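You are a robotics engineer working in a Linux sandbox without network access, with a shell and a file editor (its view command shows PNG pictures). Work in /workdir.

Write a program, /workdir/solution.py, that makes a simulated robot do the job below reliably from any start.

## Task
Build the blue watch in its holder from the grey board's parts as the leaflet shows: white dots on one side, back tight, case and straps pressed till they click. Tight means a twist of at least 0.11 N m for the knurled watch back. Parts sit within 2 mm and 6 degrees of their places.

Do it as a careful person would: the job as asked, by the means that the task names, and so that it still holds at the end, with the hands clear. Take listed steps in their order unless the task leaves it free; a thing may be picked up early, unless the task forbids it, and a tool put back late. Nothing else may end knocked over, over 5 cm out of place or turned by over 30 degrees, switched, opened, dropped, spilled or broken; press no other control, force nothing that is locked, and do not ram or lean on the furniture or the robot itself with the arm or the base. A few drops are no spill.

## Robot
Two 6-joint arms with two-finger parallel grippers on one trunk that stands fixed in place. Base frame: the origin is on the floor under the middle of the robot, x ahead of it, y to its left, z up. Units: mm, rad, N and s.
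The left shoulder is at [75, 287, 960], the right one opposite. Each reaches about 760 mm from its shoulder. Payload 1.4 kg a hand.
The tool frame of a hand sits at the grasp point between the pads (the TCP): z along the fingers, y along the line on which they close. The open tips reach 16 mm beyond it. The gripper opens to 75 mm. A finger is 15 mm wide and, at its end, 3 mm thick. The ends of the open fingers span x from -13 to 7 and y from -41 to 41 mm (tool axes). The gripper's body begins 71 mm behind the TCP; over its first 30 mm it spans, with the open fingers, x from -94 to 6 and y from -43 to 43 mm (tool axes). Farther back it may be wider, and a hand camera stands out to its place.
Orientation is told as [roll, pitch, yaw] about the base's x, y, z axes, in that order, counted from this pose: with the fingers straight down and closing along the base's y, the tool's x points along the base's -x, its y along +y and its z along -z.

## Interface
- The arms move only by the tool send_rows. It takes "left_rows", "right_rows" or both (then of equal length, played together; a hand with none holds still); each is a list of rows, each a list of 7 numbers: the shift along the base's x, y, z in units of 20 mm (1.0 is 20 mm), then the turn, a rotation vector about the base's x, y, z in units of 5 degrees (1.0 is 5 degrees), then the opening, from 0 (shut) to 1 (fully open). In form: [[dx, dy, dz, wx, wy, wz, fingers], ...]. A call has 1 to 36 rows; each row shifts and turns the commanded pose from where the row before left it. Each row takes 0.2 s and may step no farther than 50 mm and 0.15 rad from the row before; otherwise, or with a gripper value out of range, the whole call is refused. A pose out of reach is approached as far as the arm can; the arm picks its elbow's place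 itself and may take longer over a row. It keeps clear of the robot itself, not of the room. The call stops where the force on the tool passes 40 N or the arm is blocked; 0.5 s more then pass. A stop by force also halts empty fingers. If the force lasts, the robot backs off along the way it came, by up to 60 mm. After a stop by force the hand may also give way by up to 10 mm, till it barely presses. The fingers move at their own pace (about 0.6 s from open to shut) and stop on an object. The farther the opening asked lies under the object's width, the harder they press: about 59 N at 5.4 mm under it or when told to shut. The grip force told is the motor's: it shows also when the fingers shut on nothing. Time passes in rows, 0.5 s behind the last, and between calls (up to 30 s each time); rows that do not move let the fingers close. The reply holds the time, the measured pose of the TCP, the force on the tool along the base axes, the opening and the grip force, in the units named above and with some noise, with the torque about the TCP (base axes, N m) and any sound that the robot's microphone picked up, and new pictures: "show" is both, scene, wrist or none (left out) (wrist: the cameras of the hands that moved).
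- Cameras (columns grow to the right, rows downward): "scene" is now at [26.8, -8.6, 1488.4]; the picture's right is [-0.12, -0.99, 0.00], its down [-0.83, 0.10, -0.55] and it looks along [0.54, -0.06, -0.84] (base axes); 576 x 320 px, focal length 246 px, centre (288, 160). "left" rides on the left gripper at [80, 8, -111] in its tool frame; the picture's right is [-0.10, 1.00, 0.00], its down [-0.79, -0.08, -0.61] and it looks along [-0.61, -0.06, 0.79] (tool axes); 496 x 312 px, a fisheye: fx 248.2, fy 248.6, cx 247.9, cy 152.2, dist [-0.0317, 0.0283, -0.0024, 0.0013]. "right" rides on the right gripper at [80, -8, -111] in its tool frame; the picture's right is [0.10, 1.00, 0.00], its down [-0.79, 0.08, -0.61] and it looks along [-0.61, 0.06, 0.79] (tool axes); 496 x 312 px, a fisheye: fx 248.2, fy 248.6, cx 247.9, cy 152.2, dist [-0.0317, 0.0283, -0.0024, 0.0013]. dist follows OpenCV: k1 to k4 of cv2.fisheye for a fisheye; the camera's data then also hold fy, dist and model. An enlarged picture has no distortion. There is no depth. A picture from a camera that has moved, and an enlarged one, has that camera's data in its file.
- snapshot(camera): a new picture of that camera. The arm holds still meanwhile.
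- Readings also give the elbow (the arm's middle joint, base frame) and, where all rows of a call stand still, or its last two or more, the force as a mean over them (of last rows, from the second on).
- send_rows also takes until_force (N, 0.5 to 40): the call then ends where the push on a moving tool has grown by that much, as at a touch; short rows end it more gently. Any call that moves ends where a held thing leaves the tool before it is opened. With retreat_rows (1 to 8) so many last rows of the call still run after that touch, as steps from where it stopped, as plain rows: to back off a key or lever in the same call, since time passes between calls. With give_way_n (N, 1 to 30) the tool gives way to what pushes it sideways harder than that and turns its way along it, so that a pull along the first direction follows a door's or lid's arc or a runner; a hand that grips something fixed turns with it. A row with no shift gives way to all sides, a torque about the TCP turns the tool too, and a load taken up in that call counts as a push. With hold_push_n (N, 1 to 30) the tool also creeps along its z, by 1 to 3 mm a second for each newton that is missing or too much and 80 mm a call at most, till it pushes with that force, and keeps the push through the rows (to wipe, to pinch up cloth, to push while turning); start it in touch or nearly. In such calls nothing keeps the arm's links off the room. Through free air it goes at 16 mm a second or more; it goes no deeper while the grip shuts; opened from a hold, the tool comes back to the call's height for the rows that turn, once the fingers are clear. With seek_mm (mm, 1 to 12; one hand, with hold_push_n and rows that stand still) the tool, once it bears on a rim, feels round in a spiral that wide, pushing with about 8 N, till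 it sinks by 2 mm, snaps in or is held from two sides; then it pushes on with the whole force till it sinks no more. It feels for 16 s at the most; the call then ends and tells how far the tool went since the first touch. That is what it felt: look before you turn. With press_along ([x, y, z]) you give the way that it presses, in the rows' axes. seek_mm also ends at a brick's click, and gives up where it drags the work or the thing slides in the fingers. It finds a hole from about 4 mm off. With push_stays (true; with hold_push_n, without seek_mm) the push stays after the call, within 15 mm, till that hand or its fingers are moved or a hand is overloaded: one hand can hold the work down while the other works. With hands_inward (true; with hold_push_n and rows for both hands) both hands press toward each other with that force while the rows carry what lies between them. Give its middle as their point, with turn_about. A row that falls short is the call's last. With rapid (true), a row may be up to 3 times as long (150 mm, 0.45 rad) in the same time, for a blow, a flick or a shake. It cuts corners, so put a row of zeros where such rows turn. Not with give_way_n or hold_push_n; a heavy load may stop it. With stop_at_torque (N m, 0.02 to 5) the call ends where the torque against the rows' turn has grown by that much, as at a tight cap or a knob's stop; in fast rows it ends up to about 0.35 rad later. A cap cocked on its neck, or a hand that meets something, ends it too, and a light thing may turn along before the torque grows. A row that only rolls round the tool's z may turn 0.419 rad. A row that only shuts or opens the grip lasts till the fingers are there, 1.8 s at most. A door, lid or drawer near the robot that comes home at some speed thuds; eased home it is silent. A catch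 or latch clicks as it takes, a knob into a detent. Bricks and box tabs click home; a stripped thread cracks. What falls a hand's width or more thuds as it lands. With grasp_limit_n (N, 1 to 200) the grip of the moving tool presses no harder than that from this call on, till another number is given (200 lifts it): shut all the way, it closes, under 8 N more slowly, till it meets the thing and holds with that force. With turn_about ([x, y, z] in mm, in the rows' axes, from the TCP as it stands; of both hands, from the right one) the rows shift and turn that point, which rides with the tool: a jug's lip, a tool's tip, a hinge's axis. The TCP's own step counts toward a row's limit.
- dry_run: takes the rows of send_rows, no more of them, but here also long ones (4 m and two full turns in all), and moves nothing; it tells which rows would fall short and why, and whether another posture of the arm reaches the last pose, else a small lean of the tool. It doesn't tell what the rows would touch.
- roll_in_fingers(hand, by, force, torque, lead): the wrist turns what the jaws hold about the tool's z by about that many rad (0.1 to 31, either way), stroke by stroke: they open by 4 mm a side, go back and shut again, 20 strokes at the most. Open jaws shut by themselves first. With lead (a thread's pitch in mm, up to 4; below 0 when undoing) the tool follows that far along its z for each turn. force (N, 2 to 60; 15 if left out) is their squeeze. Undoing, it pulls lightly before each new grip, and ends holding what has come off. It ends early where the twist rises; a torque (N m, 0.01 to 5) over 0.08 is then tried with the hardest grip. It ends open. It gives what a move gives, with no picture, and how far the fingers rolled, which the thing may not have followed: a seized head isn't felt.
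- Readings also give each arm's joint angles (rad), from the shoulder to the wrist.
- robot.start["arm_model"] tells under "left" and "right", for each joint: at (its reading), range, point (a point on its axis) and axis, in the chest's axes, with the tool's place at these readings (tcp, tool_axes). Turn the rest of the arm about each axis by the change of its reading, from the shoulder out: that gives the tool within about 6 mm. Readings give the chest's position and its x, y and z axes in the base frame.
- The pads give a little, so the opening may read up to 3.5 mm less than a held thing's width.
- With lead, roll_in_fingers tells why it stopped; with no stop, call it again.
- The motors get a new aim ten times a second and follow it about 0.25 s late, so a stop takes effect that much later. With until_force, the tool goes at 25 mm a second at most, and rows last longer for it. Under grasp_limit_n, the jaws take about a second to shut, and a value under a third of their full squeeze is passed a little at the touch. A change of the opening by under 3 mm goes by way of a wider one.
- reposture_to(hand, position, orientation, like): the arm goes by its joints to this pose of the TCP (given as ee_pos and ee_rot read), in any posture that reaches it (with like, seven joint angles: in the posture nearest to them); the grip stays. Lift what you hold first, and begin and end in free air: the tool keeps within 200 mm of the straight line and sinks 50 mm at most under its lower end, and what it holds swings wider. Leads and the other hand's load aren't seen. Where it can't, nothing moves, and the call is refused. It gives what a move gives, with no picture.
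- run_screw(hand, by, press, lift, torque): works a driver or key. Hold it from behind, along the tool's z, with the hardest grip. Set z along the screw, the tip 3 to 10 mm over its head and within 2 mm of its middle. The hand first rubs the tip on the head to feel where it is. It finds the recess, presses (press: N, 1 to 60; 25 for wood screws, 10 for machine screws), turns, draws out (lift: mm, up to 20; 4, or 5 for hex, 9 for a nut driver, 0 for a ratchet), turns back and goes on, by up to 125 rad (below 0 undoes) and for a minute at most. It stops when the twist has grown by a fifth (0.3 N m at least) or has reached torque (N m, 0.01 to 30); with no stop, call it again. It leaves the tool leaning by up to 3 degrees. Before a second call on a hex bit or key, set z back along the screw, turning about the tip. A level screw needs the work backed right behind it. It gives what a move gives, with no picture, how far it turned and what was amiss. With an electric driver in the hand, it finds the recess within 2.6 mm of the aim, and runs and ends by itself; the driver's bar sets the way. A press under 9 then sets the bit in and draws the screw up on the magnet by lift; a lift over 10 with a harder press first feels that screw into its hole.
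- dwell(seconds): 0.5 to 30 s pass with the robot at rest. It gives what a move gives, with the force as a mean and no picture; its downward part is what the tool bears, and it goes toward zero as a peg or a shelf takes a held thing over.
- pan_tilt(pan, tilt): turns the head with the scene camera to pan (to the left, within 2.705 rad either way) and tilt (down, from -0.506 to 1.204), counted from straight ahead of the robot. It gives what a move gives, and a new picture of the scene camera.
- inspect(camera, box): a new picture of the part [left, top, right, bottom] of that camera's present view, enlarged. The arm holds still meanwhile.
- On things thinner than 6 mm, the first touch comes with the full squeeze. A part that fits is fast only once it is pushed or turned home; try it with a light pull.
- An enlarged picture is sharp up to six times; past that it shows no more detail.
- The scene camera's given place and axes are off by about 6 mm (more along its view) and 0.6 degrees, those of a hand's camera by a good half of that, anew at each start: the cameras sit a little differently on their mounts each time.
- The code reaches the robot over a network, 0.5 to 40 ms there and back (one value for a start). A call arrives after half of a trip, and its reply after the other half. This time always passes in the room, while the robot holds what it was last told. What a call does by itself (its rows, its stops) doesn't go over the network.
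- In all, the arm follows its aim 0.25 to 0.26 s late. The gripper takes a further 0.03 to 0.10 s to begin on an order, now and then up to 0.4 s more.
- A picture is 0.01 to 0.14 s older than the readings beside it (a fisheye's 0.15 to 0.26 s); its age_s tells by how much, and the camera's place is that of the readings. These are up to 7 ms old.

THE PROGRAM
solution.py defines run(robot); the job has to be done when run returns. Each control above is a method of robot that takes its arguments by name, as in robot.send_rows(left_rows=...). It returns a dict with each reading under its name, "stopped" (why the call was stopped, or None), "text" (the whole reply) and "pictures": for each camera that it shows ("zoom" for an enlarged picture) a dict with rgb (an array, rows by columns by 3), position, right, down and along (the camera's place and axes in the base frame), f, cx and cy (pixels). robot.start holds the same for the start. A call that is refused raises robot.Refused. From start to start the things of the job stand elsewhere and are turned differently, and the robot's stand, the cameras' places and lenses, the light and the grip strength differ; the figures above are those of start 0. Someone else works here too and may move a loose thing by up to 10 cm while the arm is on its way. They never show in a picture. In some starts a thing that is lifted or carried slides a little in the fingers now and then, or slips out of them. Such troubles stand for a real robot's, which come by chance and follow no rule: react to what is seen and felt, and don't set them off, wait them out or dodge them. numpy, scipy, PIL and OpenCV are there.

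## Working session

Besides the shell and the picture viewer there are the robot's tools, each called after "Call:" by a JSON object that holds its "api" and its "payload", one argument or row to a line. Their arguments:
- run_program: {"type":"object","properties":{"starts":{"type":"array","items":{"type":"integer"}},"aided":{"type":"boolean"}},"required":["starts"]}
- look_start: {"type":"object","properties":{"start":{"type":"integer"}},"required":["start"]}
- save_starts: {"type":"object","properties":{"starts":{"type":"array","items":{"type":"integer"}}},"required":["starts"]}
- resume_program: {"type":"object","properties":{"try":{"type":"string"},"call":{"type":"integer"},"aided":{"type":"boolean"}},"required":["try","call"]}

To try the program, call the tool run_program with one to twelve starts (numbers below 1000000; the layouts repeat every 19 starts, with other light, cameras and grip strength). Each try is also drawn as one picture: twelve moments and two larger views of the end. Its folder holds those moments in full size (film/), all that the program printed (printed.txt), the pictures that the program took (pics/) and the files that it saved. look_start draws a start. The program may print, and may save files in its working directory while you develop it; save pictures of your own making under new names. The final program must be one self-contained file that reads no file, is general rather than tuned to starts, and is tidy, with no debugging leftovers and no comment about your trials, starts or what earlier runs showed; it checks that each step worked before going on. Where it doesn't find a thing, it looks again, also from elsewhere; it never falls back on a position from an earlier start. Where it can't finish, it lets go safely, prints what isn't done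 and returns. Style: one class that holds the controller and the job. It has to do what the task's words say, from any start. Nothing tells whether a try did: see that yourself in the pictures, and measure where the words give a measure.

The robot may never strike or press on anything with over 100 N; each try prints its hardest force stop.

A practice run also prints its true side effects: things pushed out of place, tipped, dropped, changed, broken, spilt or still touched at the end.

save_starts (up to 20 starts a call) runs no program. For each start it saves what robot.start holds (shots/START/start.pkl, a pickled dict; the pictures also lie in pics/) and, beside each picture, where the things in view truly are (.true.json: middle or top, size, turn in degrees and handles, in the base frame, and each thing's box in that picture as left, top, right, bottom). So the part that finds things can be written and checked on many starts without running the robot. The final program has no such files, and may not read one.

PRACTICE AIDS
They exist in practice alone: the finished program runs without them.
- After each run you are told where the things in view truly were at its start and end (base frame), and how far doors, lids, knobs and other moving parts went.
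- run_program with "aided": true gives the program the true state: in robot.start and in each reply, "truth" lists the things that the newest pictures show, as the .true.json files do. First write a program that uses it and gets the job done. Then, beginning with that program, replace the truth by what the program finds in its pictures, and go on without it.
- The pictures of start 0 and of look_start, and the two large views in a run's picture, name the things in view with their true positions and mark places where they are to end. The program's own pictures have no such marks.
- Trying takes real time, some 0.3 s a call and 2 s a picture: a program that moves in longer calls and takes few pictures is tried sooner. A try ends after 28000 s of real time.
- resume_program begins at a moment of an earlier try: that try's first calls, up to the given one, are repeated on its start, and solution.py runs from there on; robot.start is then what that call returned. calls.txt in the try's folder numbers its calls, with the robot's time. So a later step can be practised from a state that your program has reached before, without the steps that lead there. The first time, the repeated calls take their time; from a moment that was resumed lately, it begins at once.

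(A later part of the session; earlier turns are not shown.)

```bash
cd /workdir && cat src/b_shapes.py src/c_vision.py
```

```text
# ------------------------------------------------------------------------------------ shapes

def box(x, y, z, edges='tbv', colour=None):
    """A block over three ranges. Its edges that show: t(op), b(ottom), v(ertical)."""
    low, high = np.sort(np.array([x, y, z], float), 1).T
    return SimpleNamespace(radius=None, low=low, high=high, edges=edges, colour=colour)


def tube(radius, z, bore=0.0, at=(0, 0), edges='tbi', colour=None):
    """An upright cylinder. Its circles that show: t(op), b(ottom), i and j (the bore's top and bottom)."""
    at = np.array(at, float)
    return SimpleNamespace(radius=radius, bore=bore, at=at, low=np.r_[at - radius, z[0]],
                           high=np.r_[at + radius, z[1]], edges=edges, colour=colour)


def distance(solids, points):
    """How far points lie outside a group of solids; below zero inside."""
    nearest = np.full(points.shape[:-1], np.inf)
    for solid in solids:
        gaps = np.maximum(solid.low - points, points - solid.high)
        if solid.radius:
            gaps[..., 0] = norm(points[..., :2] - solid.at, axis=-1) - solid.radius
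            gaps[..., 1] = solid.bore - solid.radius - gaps[..., 0] if solid.bore else -np.inf
        nearest = np.minimum(nearest, norm(np.maximum(gaps, 0), axis=-1) + np.minimum(gaps.max(-1), 0))
    return nearest


def shadowed(solids, eye, points, margin):
    """Which points the solids, grown by a margin, hide from the eye."""
    rays = eye - points + 1e-9
    hidden = np.zeros(len(points), bool)
    for solid in solids:
        if solid.high[2] - solid.low[2] < 0.3:
            continue
        a, b = (solid.low - margin - points) / rays, (solid.high + margin - points) / rays
        enter, leave = np.maximum(np.minimum(a, b).max(1), 0), np.minimum(np.maximum(a, b).min(1), 1)
        hit = leave > enter
        if solid.radius:
            start, way = points[:, :2] - solid.at, rays[:, :2]
            closest = np.clip(-(start * way).sum(1) / (way * way).sum(1), enter, leave)
            r0, r1, r2 = (norm(start + t[:, None] * way, axis=1) for t in (closest, enter, leave))
            hit &= (r0 < solid.radius + margin) & (np.maximum(r1, r2) > solid.bore - margin)
        hidden |= hit
    return hidden


def along_lines(lines, step):
    """Points along pairs of ends, each followed by its direction."""
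    rows = [np.zeros((0, 6))]
    for a, b in np.array(lines, float):
        count = max(1, int(norm(b - a) / step))
        share = (np.arange(count)[:, None] + 0.5) / count
        rows.append(np.c_[a + share * (b - a), np.tile((b - a) / norm(b - a), (count, 1))])
    return np.vstack(rows)


def edge_points(solid, step):
    (x0, y0, z0), (x1, y1, z1) = solid.low, solid.high
    if solid.radius:
        circles = dict(t=(solid.radius, z1), b=(solid.radius, z0), i=(solid.bore, z1), j=(solid.bore, z0))
        rows = [np.zeros((0, 6))]
        for r, z in (circles[edge] for edge in solid.edges if circles[edge][0]):
            a = np.linspace(0, 2 * np.pi, max(16, int(2 * np.pi * r / step)), endpoint=False)
            rows.append(np.c_[solid.at + r * np.c_[np.cos(a), np.sin(a)], a * 0 + z, -np.sin(a), np.cos(a), a * 0])
        return np.vstack(rows)
    corners = [(x0, y0), (x1, y0), (x1, y1), (x0, y1)]
    lines = []
    for a, b in zip(corners, corners[1:] + corners[:1]):
        kinds = dict(t=(a + (z1,), b + (z1,)), b=(a + (z0,), b + (z0,)), v=(a + (z0,), a + (z1,)))
        lines += [kinds[edge] for edge in solid.edges]
    return along_lines(lines, step)


def thinned(rows, count):
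    return rows[np.unique(np.linspace(0, len(rows) - 1, count).astype(int))] if len(rows) else rows


def shape(colour, solids, step=1.0, marks=(), contrast=0.5, turns=True):
    """A rigid thing with the points at which it shows edges and colours.

    Each of its paints is a weight, a colour and points. Its own colour counts for it on its top
    faces and, by the given contrast, against it on the ground around it. Marks tell its ends apart.
    """
    low, high = np.min([s.low for s in solids], 0), np.max([s.high for s in solids], 0)
    border = 0.1 * (high - low)[:2].min()
    spots = lattice(*(np.linspace(a - 2 * border, b + 2 * border, 67) for a, b in zip(low[:2], high[:2])), [0])
    gap, coloured = np.full(len(spots), np.inf), np.zeros(len(spots), bool)
    for solid in sorted(solids, key=lambda s: s.high[2]):
        outside = distance([solid], np.c_[spots[:, :2], np.full(len(spots), solid.high[2])])
        coloured[outside <= 0], spots[outside <= 0, 2] = solid.colour is None, solid.high[2]
        gap = np.minimum(gap, outside)
    around = (gap > border) & (gap < 2 * border)
    paints = [(1.0, colour, thinned(spots[coloured], 61)), (-contrast, colour, thinned(spots[around], 41))]
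    paints += [(weight, name, np.array([place], float)) for weight, name, place in marks]
    return SimpleNamespace(solids=solids, edges=np.vstack([edge_points(s, step) for s in solids]), paints=paints,
                           low=low, high=high, size=(high - low)[:2].max(), turns=turns)


def strap(length, extras, marks):
    """A strap's frame sits in its slot, and it runs along -y."""
    return shape('blue', [box((-9.95, 9.95), (-5.85, 6.05), (0, 4.4)), box((-9.34, 9.34), (-length, -6.6), (0, 3), 't'),
                          box((-5.22, 5.22), (-2.2, 2.2), (4.4, 4.41), 't', 'other')] + extras, marks=marks)


def knurled_back(z, colour=None):
    return [tube(18, (z, z + 2.4), edges='', colour=colour), tube(20.68, (z + 2.56, z + 6.09), edges='tb', colour=colour),
            tube(19.52, (z + 6.09, z + 7), edges='t', colour=colour), tube(12.95, (z + 7, z + 7.01), edges='t', colour=colour)]


ENDS = (-1, 1)
CORNERS = [(x, y) for x in ENDS for y in ENDS]
HOLES = np.arange(7) * 7 - 85.95
CASE = [tube(20.17, (4.19, 11.86), 18.57), tube(19.4, (0, 4.19), 18.57, edges=''),
        tube(18.57, (0, 1.32), 13.09, edges='i'), tube(13.09, (0, 1.22), edges='', colour='other'),
        tube(2.01, (9.54, 9.56), at=(0, -22.62), edges='t', colour='other'),
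        *(box((-9.92, 9.92), (19.3 * y, 25.39 * y), (5.23, 9.54)) for y in ENDS),
        *(box((-7.95, 7.95), (25.39 * y, 35.38 * y), (4.45, 5.97)) for y in ENDS),
        *(box((-4.6, 4.6), (30.56 * y, 33.58 * y), (5.97, 10.43), 't', 'other') for y in ENDS)]
SHAPES = {
    'holder': shape('pale', [
        box((-34.63, 34.63), (-124, 124), (-1.7, 10.3), 't'), tube(27.03, (10.3, 13.44), edges='t'),
        tube(4.94, (10.3, 10.4), 3.56, (-22.1, -60.25), 'ti', 'other'),
        *(tube(2.93, (13.44, 15.7), at=(17.21 * x, 17.21 * y), edges='b') for x, y in CORNERS),
        *(tube(1.75, (15.7, 17.03), at=(17.21 * x, 17.21 * y), edges='t') for x, y in CORNERS),
        *(tube(1.6, (13.44, 24.2), at=(11.9 * x, 22.7 * y), edges='') for x, y in CORNERS),
        *(box((-5.98, 5.98), (23.5 * y, 35.38 * y), (10.3, 19.17), 'tv') for y in ENDS),
        *(box((-5.43, 5.43), (40 * y, 119.4 * y), (10.3, 21.2)) for y in ENDS)], 1.5,
        [(0.1, 'dark', (-22.1 + 3 * x, -60.25 + 3 * y, 10.3)) for x, y in CORNERS]),
    'board': shape('pale', [
        box((-95, 95), (-125, 125), (0, 6), 't'), box((-93, -84), (28, 123), (6, 6.1), 't'),
        tube(12.5, (6, 14), at=(55.7, 0), edges='tb', colour='other')], 2.5, [(0.3, 'black', (55.7, 0, 14))]),
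    'leaflet': shape('pale', [box((0, 325), (-210, 210), (-1, 0), 't')], 8.0),
    'bezel': shape('orange', [tube(21.02, (0.2, 4.94), 19.67), tube(19.67, (0, 0.7), 15.43, edges='i'),
                              tube(15.43, (0, 0.6), edges='', colour='other')], turns=False),
    'case': shape('blue', CASE, marks=[(0.15, 'pale', (0, -22.62, 9.6)), (-0.15, 'pale', (0, 22.62, 9.6))]),
    'display': shape('pale', [
        tube(17.52, (2.3, 3.3), edges='t'), tube(16, (0, 2.3), edges=''),
        box((-5.46, 7.92), (-13.09, 7.42), (3.3, 7.89), 't'), box((-6.36, 8.58), (7.42, 13.71), (3.3, 7.89), 't', 'other'),
        tube(3.8, (3.3, 7.69), at=(-10.77, -0.95), edges='t', colour='other'),
        *(tube(0.9, (3.3, 3.32), at=pad, edges='t', colour='other') for pad in ((-13, 5.66), (-7.67, 7.32)))],
        marks=[(0.1, 'amber', (x, 10.5, 7.9)) for x in (-3, 1, 5)], contrast=0.0),
    'ring': shape('yellow', [tube(17.54, (0, 4.25), 15.93, edges='tbij')], turns=False),
    'back': shape('pale', knurled_back(0), contrast=0.0, turns=False),
    'closed case': shape('blue', CASE + knurled_back(9.56, 'other')),
    'buckle strap': strap(61.53, [tube(1.95, (3, 3.02), at=(0, -10.07), edges='t', colour='other'),
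                                  box((-11.02, 11.02), (-74.26, -61.53), (0, 3.05), 't', 'other')],
                          [(0.15, 'pale', (0, -10.07, 3)), (-0.3, 'blue', (0, -70, 3))]),
    'holed strap': strap(99.64, [tube(1.21, (3, 3.02), at=(0, y), edges='t', colour='other') for y in HOLES],
                         [(0.08, 'dark', (0, y, 3)) for y in HOLES] + [(0.2, 'dark', (0, 0, 4.4))]),
}

# One finger's outline as its camera sees it, and three sections through the finger, in tool axes
# with y counted from the pad.
FINGER_OUTLINE = np.array([(7, 15.8, -31.2), (6.8, 7.66, -11.3), (6.7, 2.97, 15.2), (6.5, 1.75, 16.6),
                           (6, 0, 16), (-4.8, 0, 15.85), (-26.8, 0, -11)])
FINGER_SECTIONS = np.array([[(x, y, z) for x in (back, 6.5) for y in (0, thickness)]
                            for back, thickness, z in ((-4.8, 3, 16), (-27, 7.7, -11), (-76, 32, -71))])


def on_fingers(points, width):
    """Points of one finger, mirrored onto both at this opening."""
    points = points + (0, width / 2, 0)
    return np.stack([points * (1, -1, 1), points])


# ------------------------------------------------------------------------------------ vision

def ramp(value, low, high):
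    return np.clip((value - low) / (high - low), 0, 1)


def camera_pose(picture):
    matrix = np.eye(4)
    matrix[:3, :3] = Rotation.from_matrix(np.c_[picture['right'], picture['down'], picture['along']]).as_matrix()
    matrix[:3, 3] = picture['position']
    return matrix


def make_view(picture, camera, gloom):
    """An enlarged picture with the pose of its camera. Gloom is the brightness under which colours fade."""
    image = picture['rgb'].astype(np.float32)
    return SimpleNamespace(image=image, smooth=cv2.GaussianBlur(image, (0, 0), 0.7), camera=camera, f=picture['f'],
                           centre=np.array([picture['cx'], picture['cy']]) - 0.5,
                           clear=np.ones(image.shape[:2], np.uint8), gloom=gloom, maps={})


def project(view, points):
    """The pixels of points that are given in the camera's frame."""
    return view.centre + view.f * points[..., :2] / np.maximum(points[..., 2:], 1)


def pixels_per_mm(view, where):
    return view.f / norm(where[:3, 3] - view.camera[:3, 3])


def colour_map(image, colour, gloom):
    """How well each pixel shows a colour, from 0 to 1."""
    r, g, b = cv2.split(image)
    top, bottom = np.maximum(np.maximum(r, g), b), np.minimum(np.minimum(r, g), b)
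    if colour == 'blue':
        return ramp((b - r) / (b + r + gloom), 0.15, 0.35)
    if colour == 'orange':
        lit = ramp((r - g) / (r + g + 15), 0.18, 0.26) * ramp(r - g, 40, 70)
        return np.maximum(lit, ramp((r - g) / (r + g + gloom), 0.3, 0.38))
    if colour == 'yellow':
        depth, hue = (g - b) / (g + b + gloom), g / (r + 1)
        faint = ramp(depth, 0.1, 0.22) * ramp(hue, 0.68, 0.76) * ramp(g, 40, 80)
        return np.maximum(faint, ramp(depth, 0.42, 0.55) * ramp(hue, 0.5, 0.6))
    if colour == 'amber':
        return ramp((r - b) / (r + b + gloom), 0.2, 0.4) * ramp(g / (r + 1), 0.5, 0.6)
    if colour == 'pale':
        return ramp(bottom / (top + 1), 0.45, 0.6) * ramp(top / gloom, 3.3, 5.3)
    if colour == 'black':
        return 1 - ramp(top, 40, 70)
    return ramp(1 - top / (cv2.dilate(top, np.ones((7, 7))) + 1), 0.05, 0.3)


def feature_map(view, kind, blur):
    """A colour map, or for 'edges' each pixel's edge direction as a vector of twice its angle."""
    blur = max(0.7, round(blur * 2) / 2)
    if (kind, blur) not in view.maps:
        if kind == 'edges':
            image = cv2.GaussianBlur(view.image, (0, 0), blur) * (blur / 8)
            gx, gy = cv2.Sobel(image, -1, 1, 0), cv2.Sobel(image, -1, 0, 1)
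            xx, xy, yy = (gx * gx).sum(2), (gx * gy).sum(2), (gy * gy).sum(2)
            found = np.dstack([xx - yy, 2 * xy]) * (view.clear / (xx + yy + 0.6 * view.gloom))[..., None]
        else:
            found = cv2.GaussianBlur(colour_map(view.smooth, kind, view.gloom) * view.clear, (0, 0), blur)
        view.maps[kind, blur] = found
    return view.maps[kind, blur]


def unhidden(view, thing, where, points, others):
    """Which of a thing's points neither it nor the other things hide."""
    seen = ~shadowed(thing.solids, (inv(where) @ view.camera)[:3, 3], points, -0.08)
    for other, place in others:
        seen &= ~shadowed(other.solids, (inv(place) @ view.camera)[:3, 3], apply(inv(place) @ where, points), 0.3)
    return seen


def in_picture(view, pixels):
    height, width = view.clear.shape
    column, row = np.round(pixels).astype(int).T
    inside = (column > 4) & (column < width - 5) & (row > 4) & (row < height - 5)
    return inside & (view.clear[np.clip(row, 0, height - 1), np.clip(column, 0, width - 1)] > 0)


def edge_pixels(view, to_camera, edges):
    """The pixels of edge points and the edges' normals there."""
    pixels = project(view, apply(to_camera, edges[:, :3]))
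    way = project(view, apply(to_camera, edges[:, :3] + 0.1 * edges[:, 3:])) - pixels
    return pixels, way[:, ::-1] * (-1, 1) / (norm(way, axis=1, keepdims=True) + 1e-9)


def scan(view, thing, where, shifts, grain, others=()):
    """Scores a thing at a pose under many shifts: up to 1 for its edges and 1 for its colours.

    Under small shifts only the points in the picture count, otherwise all that face the camera.
    """
    to_camera = inv(view.camera) @ where
    moves = (shifts @ view.camera[:3, :3]).T.astype(np.float32)
    blur = 0.4 * grain * pixels_per_mm(view, where)

    def counted(points):
        seen = unhidden(view, thing, where, points, others)
        return seen & in_picture(view, project(view, apply(to_camera, points))) if shifts.max() < 16 else seen

    def sample(kind, points):
        x, y, z = apply(to_camera, points).T.astype(np.float32)[:, :, None] + moves[:, None]
        z = np.float32(view.f) / np.maximum(z, 1)
        column, row = view.centre.astype(np.float32)
        return cv2.remap(feature_map(view, kind, blur), x * z + column, y * z + row, cv2.INTER_LINEAR)

    scores = np.zeros(len(shifts))
    edges = thing.edges[counted(thing.edges[:, :3])]
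    edges = edges if len(shifts) == 1 else thinned(edges, 200 if len(shifts) < 3000 else 100)
    if len(edges) > 15:
        x, y = edge_pixels(view, to_camera, edges)[1].T.astype(np.float32)
        found = sample('edges', edges[:, :3])
        scores += ((x * x - y * y) @ found[..., 0] + 2 * x * y @ found[..., 1]) / len(edges)
    for weight, colour, points in thing.paints:
        points = points[counted(points)]
        if weight and len(points):
            scores += weight * sample(colour, points).mean(0)
    return scores


def nearest_edges(view, pixels, normals, window):
    """How far along each normal the likeliest edge lies, and a weight for its strength."""
    steps = np.arange(-window - 2.0, window + 3)
    profile = 0
    for aside in (-1.5, 0, 1.5):
        at = (pixels + aside * normals[:, ::-1] * (1, -1))[:, None] + steps[:, None] * normals[:, None]
        profile += cv2.remap(view.smooth, at.astype(np.float32), None, cv2.INTER_LINEAR, borderMode=cv2.BORDER_REPLICATE)
    slope = norm(profile[:, 2:] - profile[:, :-2], axis=2) / 3
    before, peak, after, steps = slope[:, :-2], slope[:, 1:-1], slope[:, 2:], steps[2:-2]
    weight = ((peak >= before) & (peak > after) & (peak > 4)) * peak / (peak + 15)
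    best = np.arange(len(pixels)), (weight * np.exp(-0.5 * (steps / (0.8 * window)) ** 2)).argmax(1)
    fraction = 0.5 * (before - after)[best] / np.minimum((before - 2 * peak + after)[best], -1e-6)
    return steps[best[1]] + np.clip(fraction, -0.5, 0.5), weight[best]


def edge_misses(view, where, edges, window):
    """A row for each edge point in the picture: how its pixel moves with the pose, its miss, strength and scale."""
    to_camera, window = inv(view.camera) @ where, max(2, int(window * pixels_per_mm(view, where)))
    pixels, normals = edge_pixels(view, to_camera, edges)
    seen = in_picture(view, pixels)
    if seen.sum() < 15:
        return np.zeros((0, 9))
    points, pixels, normals = edges[seen, :3], pixels[seen], normals[seen]
    slopes = np.stack([((project(view, apply(to_camera, points + step)) - pixels) * normals).sum(1) * 100
                       for step in np.eye(3) / 100], 1)
    miss, strength = nearest_edges(view, pixels, normals, window)
    return np.c_[slopes, np.cross(points, slopes), miss, strength, np.full(len(miss), max(0.35 * window, 0.7))]


def fit(views, thing, where, doubt, others=(), windows=(1.5, 1.0, 0.6, 0.4, 0.3)):
    """Moves a pose onto the pictures' edges. Doubt is how far it may be off: 3 lengths, 3 angles in degrees."""
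    prior = np.diag(1 / (np.array(doubt) * ([1] * 3 + [np.pi / 180] * 3)) ** 2)
    total = np.zeros(6)
    for window in windows:
        visible = [thing.edges[unhidden(view, thing, where, thing.edges[:, :3], others)] for view in views]
        for _ in range(2):
            rows = np.vstack([edge_misses(view, where, edges, window) for view, edges in zip(views, visible)])
            slopes, (miss, strength, scale), change = rows[:, :6], rows[:, 6:].T, np.zeros(6)
            for _ in range(6):
                weights = 0.5 * strength / (1 + ((miss - slopes @ change) / scale) ** 2) ** 2
                change = np.linalg.solve(slopes.T * weights @ slopes + prior, slopes.T * weights @ miss - prior @ total)
            where, total = where @ from_twist(change), total + change
    return where


def agreement(views, thing, where, others=()):
    return np.mean([scan(view, thing, where, np.zeros((1, 3)), 0.5, others)[0] for view in views])


def better(*findings):
    return max(findings, key=lambda finding: finding[1])


def search(views, thing, guesses, reach, doubt, others=(), tries=3):
    """The best pose within reach of the guesses, which differ in turn or height, and its score."""
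    reach = np.broadcast_to(reach, 2)
    grain = max(np.sqrt(reach.prod()) / 80, min(reach.min() / 20, thing.size / 25), 0.5 / pixels_per_mm(views[0], guesses[0]), 0.4)
    shifts = lattice(spread(reach[0], grain), spread(reach[1], grain), [0])
    if reach.min() > 40:
        nearby = SimpleNamespace(solids=[], edges=thing.edges[:0],
                                 paints=[(1, thing.paints[0][1], lattice(spread(18, 6), spread(18, 6), [4]))])
        shifts = shifts[scan(views[0], nearby, guesses[0], shifts, grain) > 0.03]
        if len(shifts) < 2:
            return guesses[0], 0.0
    scores = np.array([sum(scan(view, thing, guess, shifts, grain, others) for view in views) for guess in guesses])
    best = guesses[0], 0.0
    for _ in range(tries):
        index, shift = np.unravel_index(scores.argmax(), scores.shape)
        where = pose(shifts[shift]) @ guesses[index]
        alike = [norm(guess[:3, :3] - where[:3, :3]) < 0.8 and abs(guess[2, 3] - where[2, 3]) < 1.9 for guess in guesses]
        scores[np.ix_(alike, norm(shifts - shifts[shift], axis=1) < thing.size / 8)] = -np.inf
        where = fit(views, thing, where, doubt, others, [w for w in (2.5 * grain, 1.5 * grain, grain) if w > 1.5])
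        where = fit(views, thing, where, doubt, others)
        best = better(best, (where, agreement(views, thing, where, others)))
    return best


def finger_shift(view, tool, width):
    """By how much, in tool axes, the camera sits off its assumed place, and the share of outline found."""
    edges = np.vstack([along_lines(list(zip(line, line[1:])), 1.0) for line in on_fingers(FINGER_OUTLINE, width)])
    fingers = SimpleNamespace(solids=[], edges=edges, paints=[])
    shifts = lattice(*[spread(10.5, 0.75)] * 3) @ tool[:3, :3].T
    where = pose(shifts[scan(view, fingers, tool, shifts, 1.0).argmax()]) @ tool
    where = fit([view], fingers, where, (3, 3, 3, 0.01, 0.01, 0.01), windows=(1.0, 0.6, 0.4, 0.4))
    return (inv(where) @ tool)[:3, 3], agreement([view], fingers, where)


def mask_fingers(view, tool, width):
    for sections in on_fingers(FINGER_SECTIONS, width):
        pixels = project(view, apply(inv(view.camera) @ tool, sections))
        for piece in (pixels[:2], pixels[1:]):
            cv2.fillConvexPoly(view.clear, cv2.convexHull(np.round(piece).reshape(-1, 2).astype(np.int32)), 0)
    view.clear = cv2.erode(view.clear, np.ones((7, 7), np.uint8))
```

```bash
cd /workdir && cat hooks.py x0.py x9.py; grep -h POSE runs/039_start12/dev.txt | head -50
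```

```text
# ============ dev hooks
import pickle, os, time, sys, traceback, builtins
np.set_printoptions(suppress=True, linewidth=200, precision=2)
LOG = open('dev.txt', 'w'); NPIC = [0]; TRUTH = {}; DEEP = False; T0 = time.time()
def log(*a): builtins.print(*a, file=LOG, flush=True)
MISHAPS = [0, 3]; LIMIT = [2500]
class Abort(Exception): pass
def print(*a):
    builtins.print(*a); log('PRINT', *a); MISHAPS[0] += a[0].startswith('Looking')
    if MISHAPS[0] >= MISHAPS[1]: raise Abort
def fmt(M): return f'{M[:3, 3].round(2)} rpy{Rotation.from_matrix(M[:3, :3]).as_euler("xyz", degrees=True).round(1)}'
def draw(view, thing, where, others, col=(0, 255, 0)):
    if not hasattr(view, 'im'): view.im = np.clip(255 * (view.image / 255.)**.8, 0, 255).astype('u1'); NPIC[0] += 1; view.n = NPIC[0]; view.rec = []
    e = thing.edges[unhidden(view, thing, where, thing.edges[:, :3], others)]
    uv = project(view, apply(inv(view.camera) @ where, e[:, :3]))
    for u in uv[in_picture(view, uv)]: cv2.circle(view.im, tuple(np.round(u * 16).astype(int)), 6, col, -1, cv2.LINE_AA, 4)
    os.makedirs('v', exist_ok=True); cv2.imwrite(f'v/{view.n:03}.jpg', view.im[:, :, ::-1], [1, 92])
NAMES = {id(v): k for k, v in SHAPES.items()}
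_search = search
def search(views, thing, guesses, reach, doubt, others=(), tries=3):
    t = time.time(); where, score = _search(views, thing, guesses, reach, doubt, others, tries); t = time.time() - t
    for view in views:
        draw(view, thing, where, others, (0, 255, 0) if NAMES.get(id(thing)) not in ('holder', 'board') else (255, 0, 255))
        view.rec.append(dict(name=NAMES.get(id(thing)), where=where, camera=view.camera.copy(), guesses=guesses, reach=reach, doubt=doubt, tries=tries, score=score, others=[(NAMES.get(id(o)), w) for o, w in others]))
        pickle.dump(dict(image=view.image.astype('u1'), f=view.f, centre=view.centre, clear=view.clear, rec=view.rec), open(f'v/{view.n:03}.pkl', 'wb'))
    log(f'   {[v.n for v in views]} search {NAMES.get(id(thing))} n={len(guesses)} r={reach} score {score:.2f} {fmt(where)} moved {(where - guesses[len(guesses) // 2])[:3, 3].round(2)} {t:.1f}s')
    return where, score
_finger_shift = finger_shift
def finger_shift(*a): r = _finger_shift(*a); log('   fingers', r[0], round(r[1], 2)); return r
class Spy:
    def __init__(s, robot): s.r = robot; s.start = robot.start; s.Refused = robot.Refused; s.n = 0
    def __getattr__(s, k):
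        def f(**kw):
            o = getattr(s.r, k)(**kw); s.n += 1
            if (o.get('t') or 0) > LIMIT[0]: raise Abort
            for t in o.get('truth') or []:
                if isinstance(t, dict): TRUTH[t['name']] = (s.n, t.get('centre'), t.get('yaw'), t.get('tilt'))
            snd = {a: b for a, b in o.items() if not a.startswith(('left_', 'right_', 'chest', 'head pan', 'left joints', 'right joints')) and a not in ('stopped', 'text', 't', 'pictures', 'truth')}
            if k in ('inspect', 'snapshot') and 'heard' not in o: return o
            snd = {a[:40]: str(b)[:90] for a, b in snd.items()}
            if 'stop_at_torque' in kw: log('  twist', o['left_ft_torque'], o['left_width'], o['left_grasp_force'])
            if o.get('stopped') or snd or k not in ('send_rows', 'inspect', 'pan_tilt'): log(f'  call {s.n} {k} t={o.get("t")}', 'stopped:', str(o.get('stopped'))[:120], snd, o.get('left_wrist_force'))
            return o
        return f
TN = {'holder': 'watch holder', 'board': 'watch kit board', 'bezel': 'orange bezel', 'case': 'blue watch case', 'display': 'round display board', 'ring': 'yellow retaining ring', 'back': 'knurled watch back', 'buckle strap': 'buckle strap', 'holed strap': 'holed strap'}
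def traced(name):
    f = getattr(WatchBuilder, name)
    def g(self, *a, **k):
        n0 = self.robot.n
        if name not in ('settle', 'see_watch', 'let_go', 'plan'): log(f'{name}', *[x if isinstance(x, str) else round(x, 1) for x in a if isinstance(x, (str, int, float))], f'@call {n0} t={self.reply["t"]} real {time.time() - T0:.0f}')
        if name == 'let_go': t0 = self.tool(self.held.hand); hand = self.held.hand; log('  release', fmt(t0 @ self.held.pose), 'F', self.push(hand))
        r = f(self, *a, **k)
        if name == 'let_go': log('  moved in release', (difference(self.tool(hand), t0) * [1, 1, 1, 57, 57, 57]).round(1))
        if name == 'see_watch': log('  seen', rel(self, a[0]) if self.held else '', 'case', fmt(self.case_shift))
        if name == 'settle' and a[2] < 1.6 and self.robot.n > n0: at = pose(a[5] if len(a) > 5 else (0, 0, 16)); log(f'  settle {r} in {self.robot.n - n0}: miss {difference(a[1] @ at, self.tool(a[0]) @ at) * [1, 1, 1, 57, 57, 57]} F {self.push(a[0])}')
        if name == 'take': log('  held', fmt(self.held.pose), 'w', self.reply[self.held.hand + '_width'], self.reply[self.held.hand + '_grasp_force'], 'tool', fmt(self.tool(self.held.hand) @ DOWN), 'true', TRUTH.get(TN[a[1]]))
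        if name == 'calibrate': log('  errors', self.errors[a[0]] * [1, 1, 1, 57.3, 57.3, 57.3], 'mount', self.mounts[a[0]][:3, 3])
        if name == 'stroke': log('  turned', round(r), {k: TRUTH.get(TN[k], [0])[1:] for k in ('holder', 'case', 'display', 'back')})
        if name in ('screw', 'withdraw', 'mount'): log('  TRUTH', {k: TRUTH.get(TN[k]) for k in ['holder'] + self.built})
        if name == 'plan': log('  plan', a[0], round(r[1], 1))
        if name == 'examine': log('  RESULT', r[1], (difference(r[0], self.seat(a[0])) * [1, 1, 1, 57, 57, 57]).round(1), 'true', TRUTH.get(TN[a[0]]))
        if name in ('press', 'nudge'):
            if DEEP: self.send('left', [np.zeros(6)] * 2); self.see_watch(a[0], 8)
            log('  clicked', self.clicked, 'F', self.reply['left_wrist_force'], 'tip', fmt(inv(self.seat(a[0])) @ self.tool('left') @ pose((.6, 0, 16)) @ DOWN))
        return r
    setattr(WatchBuilder, name, g)
for n in 'survey spot calibrate take put_down drop_in examine nudge see_watch settle let_go press screw stroke withdraw plan mount'.split(): traced(n)
def rel(b, name):
    d = difference(b.tool('left') @ b.held.pose, b.seat(name)); return d * [1, 1, 1, 57.3, 57.3, 57.3]
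def shot(b, tag, cam='left', centre=None, radius=45):
    c = b.places['holder'][:3, 3] + (0, 0, 20) if centre is None else centre
    v = b.scene_view(c, 96) if cam == 'scene' else b.hand_view(cam, c, radius)
    NPIC[0] += 1; os.makedirs('v', exist_ok=True); v.n = NPIC[0]; v.im = np.clip(255 * (v.image / 255.)**.7, 0, 255).astype('u1'); v.rec = [dict(name='holder', where=b.places['holder'], camera=v.camera.copy())]
    cv2.imwrite(f'v/{v.n:03}.jpg', v.im[:, :, ::-1], [1, 92]); pickle.dump(dict(image=v.image.astype('u1'), f=v.f, centre=v.centre, clear=v.clear, rec=v.rec), open(f'v/{v.n:03}.pkl', 'wb')); log(f'   [{v.n}] shot {tag}')
    return v
def views(b, tag, far=False):
    c = b.places['holder'][:3, 3] + (0, 0, 22); b.openings['left'] = 75.
    for yaw, lean, back, up in ((-90, 0, 0, 40), (-90, -30, 25, 50), (-10, -20, 15, 45), (60, -20, 15, 45), (60, 10, 0, 40)):
        b.travel('left', pose(c - back * pose(yaw=yaw)[:3, 0] + (0, 0, up), yaw, lean) @ DOWN); b.send('left', [np.zeros(6)] * 2)
        v = shot(b, tag, radius=105 if far else 55); b.register('left', 'holder', v, 12, 2.5)
_follow = WatchBuilder.follow; JL = open('joints.txt', 'w')
def follow(self, hand, path, *a, **k):
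    q = self.joints(hand); r0 = np.delete(self.reply[hand + '_joint angles'], 2); _follow(self, hand, path, *a, **k); r1 = np.delete(self.reply[hand + '_joint angles'], 2)
    builtins.print(self.robot.n, hand[0], *(f'{x * 1000:.1f}' for x in np.r_[path[-1] - q, (r1 - r0) * ([-1, 1, 1, 1, 1, 1] if hand == 'left' else [1, 1, 1, 1, -1, -1])]), *self.reply[hand + '_wrist_force'], *self.reply[hand + '_ee_pos'], file=JL, flush=True)
WatchBuilder.follow = follow
def run(robot):
    try: WatchBuilder(Spy(robot)).build()
    except Abort: builtins.print('dev abort'); log('ABORT')


def run(robot):
    b = WatchBuilder(Spy(robot)); b.survey(); out = []; rng = np.random.default_rng(1)
    for h in HANDS: b.calibrate(h)
    log('TRUTH', TRUTH.get(TN['holder']), TRUTH.get(TN['board']), fmt(b.places['holder']), fmt(b.places['board']))
    for h in ('right', 'left'):
        e0 = b.errors[h].copy(); b.openings[h] = 75.; n = 0; last = None
        cands = []
        for _ in range(4000):
            p = np.array([b.edge + rng.uniform(10, 130), rng.uniform(-330, 230) if h == 'right' else rng.uniform(-150, 300), TABLE + rng.uniform(75, 100)])
            T = pose(p, rng.uniform(-180, 180), rng.uniform(-35, 10)) @ DOWN
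            if b.strain(h, T[None])[0] > 5 or norm(b.clear_of_leaflet(T) - T) > .1: continue
            cam = T @ b.mounts[h]; best = None
            for name in FEET:
                x, y, z = apply(inv(cam), b.places[name][None, :3, 3])[0]
                if z > 0 and abs(np.arctan2(x, z)) < .55 and -.45 < np.arctan2(y, z) < .15 and z < 330: best = name
            if best: cands.append((T, best))
            if len(cands) == 14: break
        cands.sort(key=lambda c: c[0][1, 3])
        for T, name in cands:
            try:
                b.travel(h, T); b.send(h, [np.zeros(6)] * 2)
                v = b.hand_view(h, b.places[name][:3, 3], 190); before = b.tool(h)
                ok = b.register(h, name, v, 40, 5)
                out.append(dict(h=h, name=name, ok=ok, score=v.rec[-1]['score'], q=b.joints(h), raw=b.reply[h + '_joint angles'], tool=b.tool(h), e0=e0, places=dict(b.places), truth={k: TRUTH.get(TN[k]) for k in FEET}))
                log('POSE', h, name, ok, np.degrees(b.joints(h)).round(0), (difference(b.tool(h), forward(h, b.joints(h), e0)) * [1, 1, 1, 57, 57, 57]).round(1))
                b.errors[h] = e0.copy()
            except RuntimeError as e: log('ERR', e)
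        b.park(h)
    pickle.dump(out, open('poses.pkl', 'wb'))
POSE right board True [  4.  20. 105.  50.  -4.  72.] [ 0.9  2.2  2.5 -0.4 -0.4  0. ]
POSE right board True [  6.  19. 109.  47.   3.  85.] [ 0.7  0.1  0.9 -0.2 -0.3 -0.1]
POSE right board True [ -0.  27.  95.  52.  -2. -46.] [0.3 4.2 4.8 0.6 0.1 0.3]
POSE right board True [  7.  21. 106.  46. -21. -88.] [-1.3  0.3  0.2  0.2  0.3 -0.3]
POSE right board True [ 8. 24. 99. 53.  7. 89.] [ 1.5 -1.4  2.6 -0.  -0.2 -0.1]
POSE right board True [   3.   29.   94.   51.    3. -102.] [0.5 2.5 2.  1.2 0.3 0.2]
POSE right board True [   7.   26.   97.   51.    3. -115.] [ 1.2 -1.7  0.4  1.1  0.5 -0.1]
POSE right board True [ 23.  34.  84.  49. -16. -68.] [ 2.  -8.7 -0.6 -0.2  0.3 -0.1]
POSE right holder True [ 27.  21. 106.  36.   8.  28.] [  5.8 -14.2  -0.6  -0.3  -0.2  -0.4]
POSE right holder True [29. 51. 52. 72. -1. 16.] [  7.2 -13.3   5.   -0.8  -0.   -0.5]
POSE right board True [ 32.  30.  89.  52.  -7. -63.] [  5.3 -11.6  -0.6  -0.2   0.4   0. ]
POSE right holder True [30. 46. 67. 57. 21. 69.] [  8.2 -14.4  -0.9  -0.2   0.2  -0.3]
POSE right holder True [43. 46. 61. 67. -1. 53.] [ 10.6 -16.3   2.5  -1.5  -1.4  -0.4]
POSE right holder True [36. 52. 50. 62.  6. 28.] [  8.1 -16.6  -0.6  -1.   -0.1   0. ]
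POSE left holder True [-44.  50.  60.  56.  21.  58.] [ 1.4 -0.2 -2.7  0.1  0.9 -0.1]
POSE left holder True [-41.  39.  78.  46.   1.  11.] [ 0.1 -1.7 -3.4 -0.   0.4 -0.5]
POSE left holder True [-43.  42.  75.  61.  21.  84.] [ 2.  -0.5 -3.4  0.1  1.  -0.1]
POSE left holder True [-40.  33.  89.  33.  19.  41.] [-0.3 -1.5 -1.6 -0.1  1.  -0.5]
POSE left holder True [-35.  50.  58.  74.  -2. -62.] [ 0.8 -2.9 -2.4 -0.6  0.6 -0.3]
POSE left holder True [-29.  31.  90.  47.   6.  34.] [ 2.6 -0.8 -3.8 -0.5  0.6 -0.9]
POSE left holder True [-35.  31.  90.  61.  -5. -92.] [ 1.1 -0.7  0.3 -0.2  0.4 -0.1]
POSE left holder True [-27.  34.  85.  55. -16. -57.] [ 0.7 -1.2 -0.8 -0.3 -0.  -0.3]
POSE left holder True [-25.  28.  93.  49. -21. -51.] [ 1.  -0.5 -1.8 -0.4 -0.2 -0.2]
POSE left holder True [-25.  43.  71.  64.  -2.   0.] [ 2.6 -0.3 -3.9 -0.7 -0.1 -0.4]
POSE left holder True [-26.  30.  95.  53. -13. -60.] [ 1.9  0.  -2.8 -0.6 -0.2 -0.1]
POSE left holder True [-22.  33.  89.  51.  -6. -25.] [ 1.3 -2.2 -2.2 -0.7 -0.1 -0.4]
POSE left holder True [ -7.  29.  92.  49.  -7. -19.] [ 1.6 -2.  -2.3 -0.9 -1.  -0.4]
POSE left holder True [ -5.  39.  81.  51. -11. -33.] [ 3.3 -2.3 -1.5 -0.9  0.4 -0.5]
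```

```bash
cd /workdir && for s in 12 16 3 6; do echo == $s; grep -h "errors\|TRUTH" runs/039_start$s/dev.txt; done; grep -h POSE runs/039_start16/dev.txt | grep right; grep -h POSE runs/039_start3/dev.txt | grep right;  grep -h POSE runs/039_start6/dev.txt | grep right; grep -h "errors" runs/038_start*/dev.txt | head -40
```

```text
== 12
  errors [-5.23 -1.67  3.08  1.36 -2.29 -5.62] mount [  78.28    6.27 -107.16]
  errors [-8.5   5.26 -4.95  0.19  5.31  3.23] mount [  77.88   -8.57 -106.59]
TRUTH (14, [460.0, 10.0, 793.0], -90.0, 0) (16, [507.0, -270.0, 787.0], -88.0, 0) [456.26  13.59 781.46] rpy[ 0.   0.  -0.4] [ 500.98 -263.14  779.42] rpy[0. 0. 2.]
== 16
  errors [  0.03 -13.57   5.76   2.54  -3.28  -1.44] mount [  78.68    9.81 -110.  ]
  errors [ 2.11 -5.13 -1.72 -0.97  2.56 -0.67] mount [  84.37   -8.19 -111.81]
TRUTH (22, [410.0, 10.0, 793.0], -90.0, 0) (30, [465.0, -412.0, 787.0], -94.0, 0) [412.44   4.69 782.15] rpy[ 0.   0.  -0.1] [ 467.34 -419.88  780.54] rpy[ 0.   0.  -4.1]
== 3
  errors [-5.83  6.69 -1.48 -1.84  2.01  4.44] mount [  81.35    3.97 -112.55]
  errors [-0.41 -6.46 -1.7  -0.42  3.04  0.74] mount [  86.03   -7.   -117.32]
TRUTH (18, [460.0, 160.0, 793.0], -90.0, 0) (16, [501.0, -183.0, 787.0], -95.0, 0) [455.52 160.36 782.28] rpy[0.  0.  0.5] [ 500.16 -184.23  780.56] rpy[ 0.   0.  -4.1]
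== 6
  errors [-1.71  7.75 -2.06  0.64  3.47  1.48] mount [  82.21    9.41 -109.64]
  errors [-3.64 -5.88  3.23 -1.53 -0.   -1.21] mount [  77.57   -7.68 -106.18]
TRUTH (9, [410.0, 60.0, 793.0], -90.0, 0) (16, [474.0, -222.0, 787.0], -90.0, 0) [407.4   58.44 782.14] rpy[ 0.  0. -0.] [ 471.19 -225.44  780.59] rpy[0.  0.  0.4]
POSE right board True [  -2.   14.  116.   50.  -15. -100.] [-1.2 -3.5  0.9  0.4 -0.2  0.5]
POSE right board True [  1.  10. 125.  12.  -8. -14.] [ 1.4 -3.9 -4.4 -0.5  0.3 -0.5]
POSE right board True [ 10.  12. 118.  46. -20. -86.] [ 0.4 -6.4  1.  -0.   0.1  0.3]
POSE right holder True [ 31.   7. 127.  20.   3.   5.] [ 3.8 -5.1 -3.4 -0.5 -0.4 -0.2]
POSE right holder True [ 32.  13. 115.  35.   8.  27.] [ 2.8 -5.6 -1.1 -0.6 -0.7 -0. ]
POSE right holder True [30. 40. 74. 67.  0.  8.] [ 2.8 -3.   2.4 -0.4 -0.4  0.8]
POSE right holder True [ 21.  41.  76.  68.  29. 105.] [-1.2 -1.1 -1.4  0.4 -0.   0.4]
POSE right holder True [33. 42. 70. 66.  1. 16.] [ 3.  -5.5  1.8 -0.6 -0.4  0.4]
POSE right holder True [ 37.  25.  97.  52.  -7. -65.] [ 4.8 -9.  -1.9 -0.2  0.5  0.6]
POSE right holder True [ 52.  24. 102.  48.  -6. 114.] [ 4.  -7.9 -0.6 -0.5 -0.3  0.3]
POSE right holder True [35. 37. 81. 52. 20. 69.] [ 1.3 -5.3 -0.8 -0.6 -0.1  0.6]
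POSE right holder True [48. 42. 70. 66.  1. 51.] [ 2.9 -7.2  2.3 -1.  -1.4  0.4]
POSE right holder True [41. 45. 63. 59.  6. 27.] [ 1.4 -6.1  0.4 -1.3 -0.7  0.5]
POSE right holder True [38. 41. 75. 51. 22. 62.] [ 1.5 -6.6 -2.4 -0.7 -0.3  0.5]
POSE right board True [ 1. 27. 97. 48.  9. 61.] [-0.8  3.9  1.2 -0.5 -0.3 -0. ]
POSE right board True [  8.  19. 110.  48.   4.  86.] [ 0.4  1.8  1.3 -0.7 -0.1 -0. ]
POSE right board True [  1.  27.  95.  53.  -1. -45.] [ 0.4  4.   2.1  0.  -0.4  0.7]
POSE right board True [  9.  24. 100.  53.   7.  89.] [-0.1  4.5  1.1 -1.2 -0.1 -0.2]
POSE right board True [   4.   29.   94.   53.    3. -101.] [-0.4  2.7  0.3  0.3 -0.4  0.6]
POSE right board True [ 26.  23. 105.  51.  -8.  83.] [ 1.7 -0.9  2.2 -1.  -0.3 -0. ]
POSE right board True [   9.   26.   97.   52.    3. -114.] [-1.   1.4 -0.2  0.1 -0.5  0.5]
POSE right board True [ 20.  22. 107.  21.  -4. -11.] [-0.6 -1.  -3.3  0.  -0.3  0. ]
POSE right board True [ 25.  35.  82.  53. -17. -68.] [ 0.1 -2.3  0.3 -0.1 -0.7  0.4]
POSE right board True [28. 49. 58. 72. -1.  9.] [ 1.2 -2.7  2.  -0.2 -0.7  0.3]
POSE right board True [ 34.  33.  85.  55.  -6. -62.] [ 1.1 -4.5 -1.2 -0.2 -0.6  0.2]
POSE right holder True [35. 51. 57. 60. 23. 64.] [-1.  -1.  -5.3 -0.2  0.5 -0. ]
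POSE right holder True [33. 47. 66. 46. 29. 55.] [-2.9  1.5 -7.  -0.2  0.5  0.3]
POSE right holder True [ 53.  52.  59.  37. -19. -31.] [ 3.6 -3.7 -7.1 -0.5  0.  -0. ]
POSE right board True [  4.  14. 114.  52.  -1.  76.] [ 1.6 -0.2  2.  -0.2 -0.   0.4]
POSE right board True [  1.  12. 122.  16.  -7. -13.] [-0.7  1.6 -0.4  0.3  0.   0. ]
POSE right board True [  8.  13. 117.  49.   5.  88.] [ 1.4 -0.5  0.4 -0.2 -0.4  0.4]
POSE right board True [  1.  21. 106.  51.   0. -43.] [ 0.   1.6 -1.1 -0.1 -0.1  0.9]
POSE right board True [ 10.  18. 109.  52.   9.  91.] [ 1.8 -0.6  0.2 -0.4 -0.   0.3]
POSE right board True [  10.   20.  106.   53.    3. -113.] [-0.  -0.1 -1.3 -0.3 -0.4  0.6]
POSE right board True [ 21.  16. 113.  23.  -4. -11.] [ 0.5 -0.1 -1.5 -0.3  0.1 -0.2]
POSE right holder True [ 21.  45.  70.  74.  30. 108.] [ 0.6  1.6 -5.8 -0.2  0.   0. ]
POSE right holder False [33. 45. 66. 70.  2. 16.] [0. 0. 0. 0. 0. 0.]
POSE right board True [ 37.  28.  94.  55.  -6. -64.] [ 2.1 -0.8 -3.9 -0.6 -0.5  0.3]
POSE right holder True [34. 41. 76. 55. 23. 69.] [ 1.4  3.4 -4.4 -1.   0.3  0.4]
POSE right holder True [48. 44. 66. 69.  2. 52.] [ 1.8  4.1 -2.1 -1.3 -1.2  0.3]
POSE right holder True [41. 49. 58. 63.  7. 28.] [ 1.4  3.8 -3.2 -1.  -0.1  0.3]
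POSE right holder True [58. 52. 55. 76. -2. 60.] [ 2.5  5.7 -4.7 -1.5 -1.5  0.2]
  errors [11.13 12.4   2.56  0.11 -0.97 -0.54] mount [  79.9     6.43 -107.26]
  errors [11.62  5.12  2.32  0.8   0.26  0.15] mount [  83.11  -11.9  -110.87]
  errors [-4.9  -1.88  2.98  1.37 -2.21 -5.49] mount [  78.28    6.27 -107.15]
  errors [-8.42  1.97 -4.91  0.15  5.31  3.29] mount [  77.86   -8.58 -106.58]
  errors [-5.8  -2.47  3.82  1.37 -2.3  -5.65] mount [  77.79    6.26 -106.34]
  errors [-8.1   2.85 -5.43  0.25  5.34  3.44] mount [  78.07   -8.66 -107.12]
  errors [-6.43 -2.58  3.67  1.28 -2.29 -5.83] mount [  77.8     6.24 -106.32]
  errors [-7.44  2.99 -6.34  0.08  5.25  3.25] mount [  78.48   -8.68 -108.08]
  errors [-3.66  3.09  4.07  2.47 -2.27  0.73] mount [  76.12    6.35 -107.45]
  errors [-2.15  0.74  5.19  0.25 -2.4  -3.74] mount [  82.47   -3.26 -110.98]
  errors [-5.68  5.93 -2.19 -1.92  1.93  4.33] mount [  81.84    3.99 -113.4 ]
  errors [-0.62 -6.44 -1.16 -0.51  2.86  0.77] mount [  85.94   -6.99 -116.67]
  errors [ 2.16 -2.06  6.29 -0.67 -4.68 -0.54] mount [  80.75    8.4  -107.89]
  errors [ 1.01 -1.26  2.59  0.47 -1.21 -0.97] mount [  78.15   -9.83 -113.45]
  errors [ 1.86 -2.98  6.21 -0.64 -4.54 -0.7 ] mount [  80.8     8.4  -107.96]
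  errors [ 0.25 -1.8   3.07  0.24 -1.31 -1.22] mount [  77.83   -9.76 -112.86]
  errors [ 1.24 14.32 -1.34 -1.09  1.87  0.32] mount [  84.63    5.2  -110.12]
  errors [ 3.52  7.72  3.45 -1.03 -0.13  2.57] mount [  82.84   -8.24 -106.1 ]
  errors [ 0.73 13.58 -0.94 -1.1   1.93  0.33] mount [  84.53    5.14 -109.88]
  errors [ 3.74  7.48  3.34 -1.02 -0.24  2.52] mount [  82.93   -8.27 -106.21]
  errors [-1.75  7.89 -2.1   0.77  3.41  1.47] mount [  82.2     9.41 -109.61]
  errors [-2.75 -5.81  2.49 -1.66 -0.09 -1.23] mount [  78.04   -7.73 -107.  ]
  errors [-1.45  7.57 -2.01  0.78  3.52  1.59] mount [  82.14    9.37 -109.52]
  errors [-3.29 -7.84  2.95 -1.56 -0.17 -1.33] mount [  77.74   -7.74 -106.46]
  errors [-1.85  7.42 -2.1   0.67  3.53  1.42] mount [  82.18    9.39 -109.6 ]
  errors [-3.4  -5.71  2.9  -1.53 -0.11 -1.31] mount [  77.73   -7.76 -106.38]
  errors [-10.31   1.26   3.31  -0.    -1.73   4.97] mount [  78.45   10.06 -106.07]
  errors [-6.87 -9.28 -5.79 -1.03  4.15 -2.37] mount [  84.37   -3.15 -112.5 ]
```

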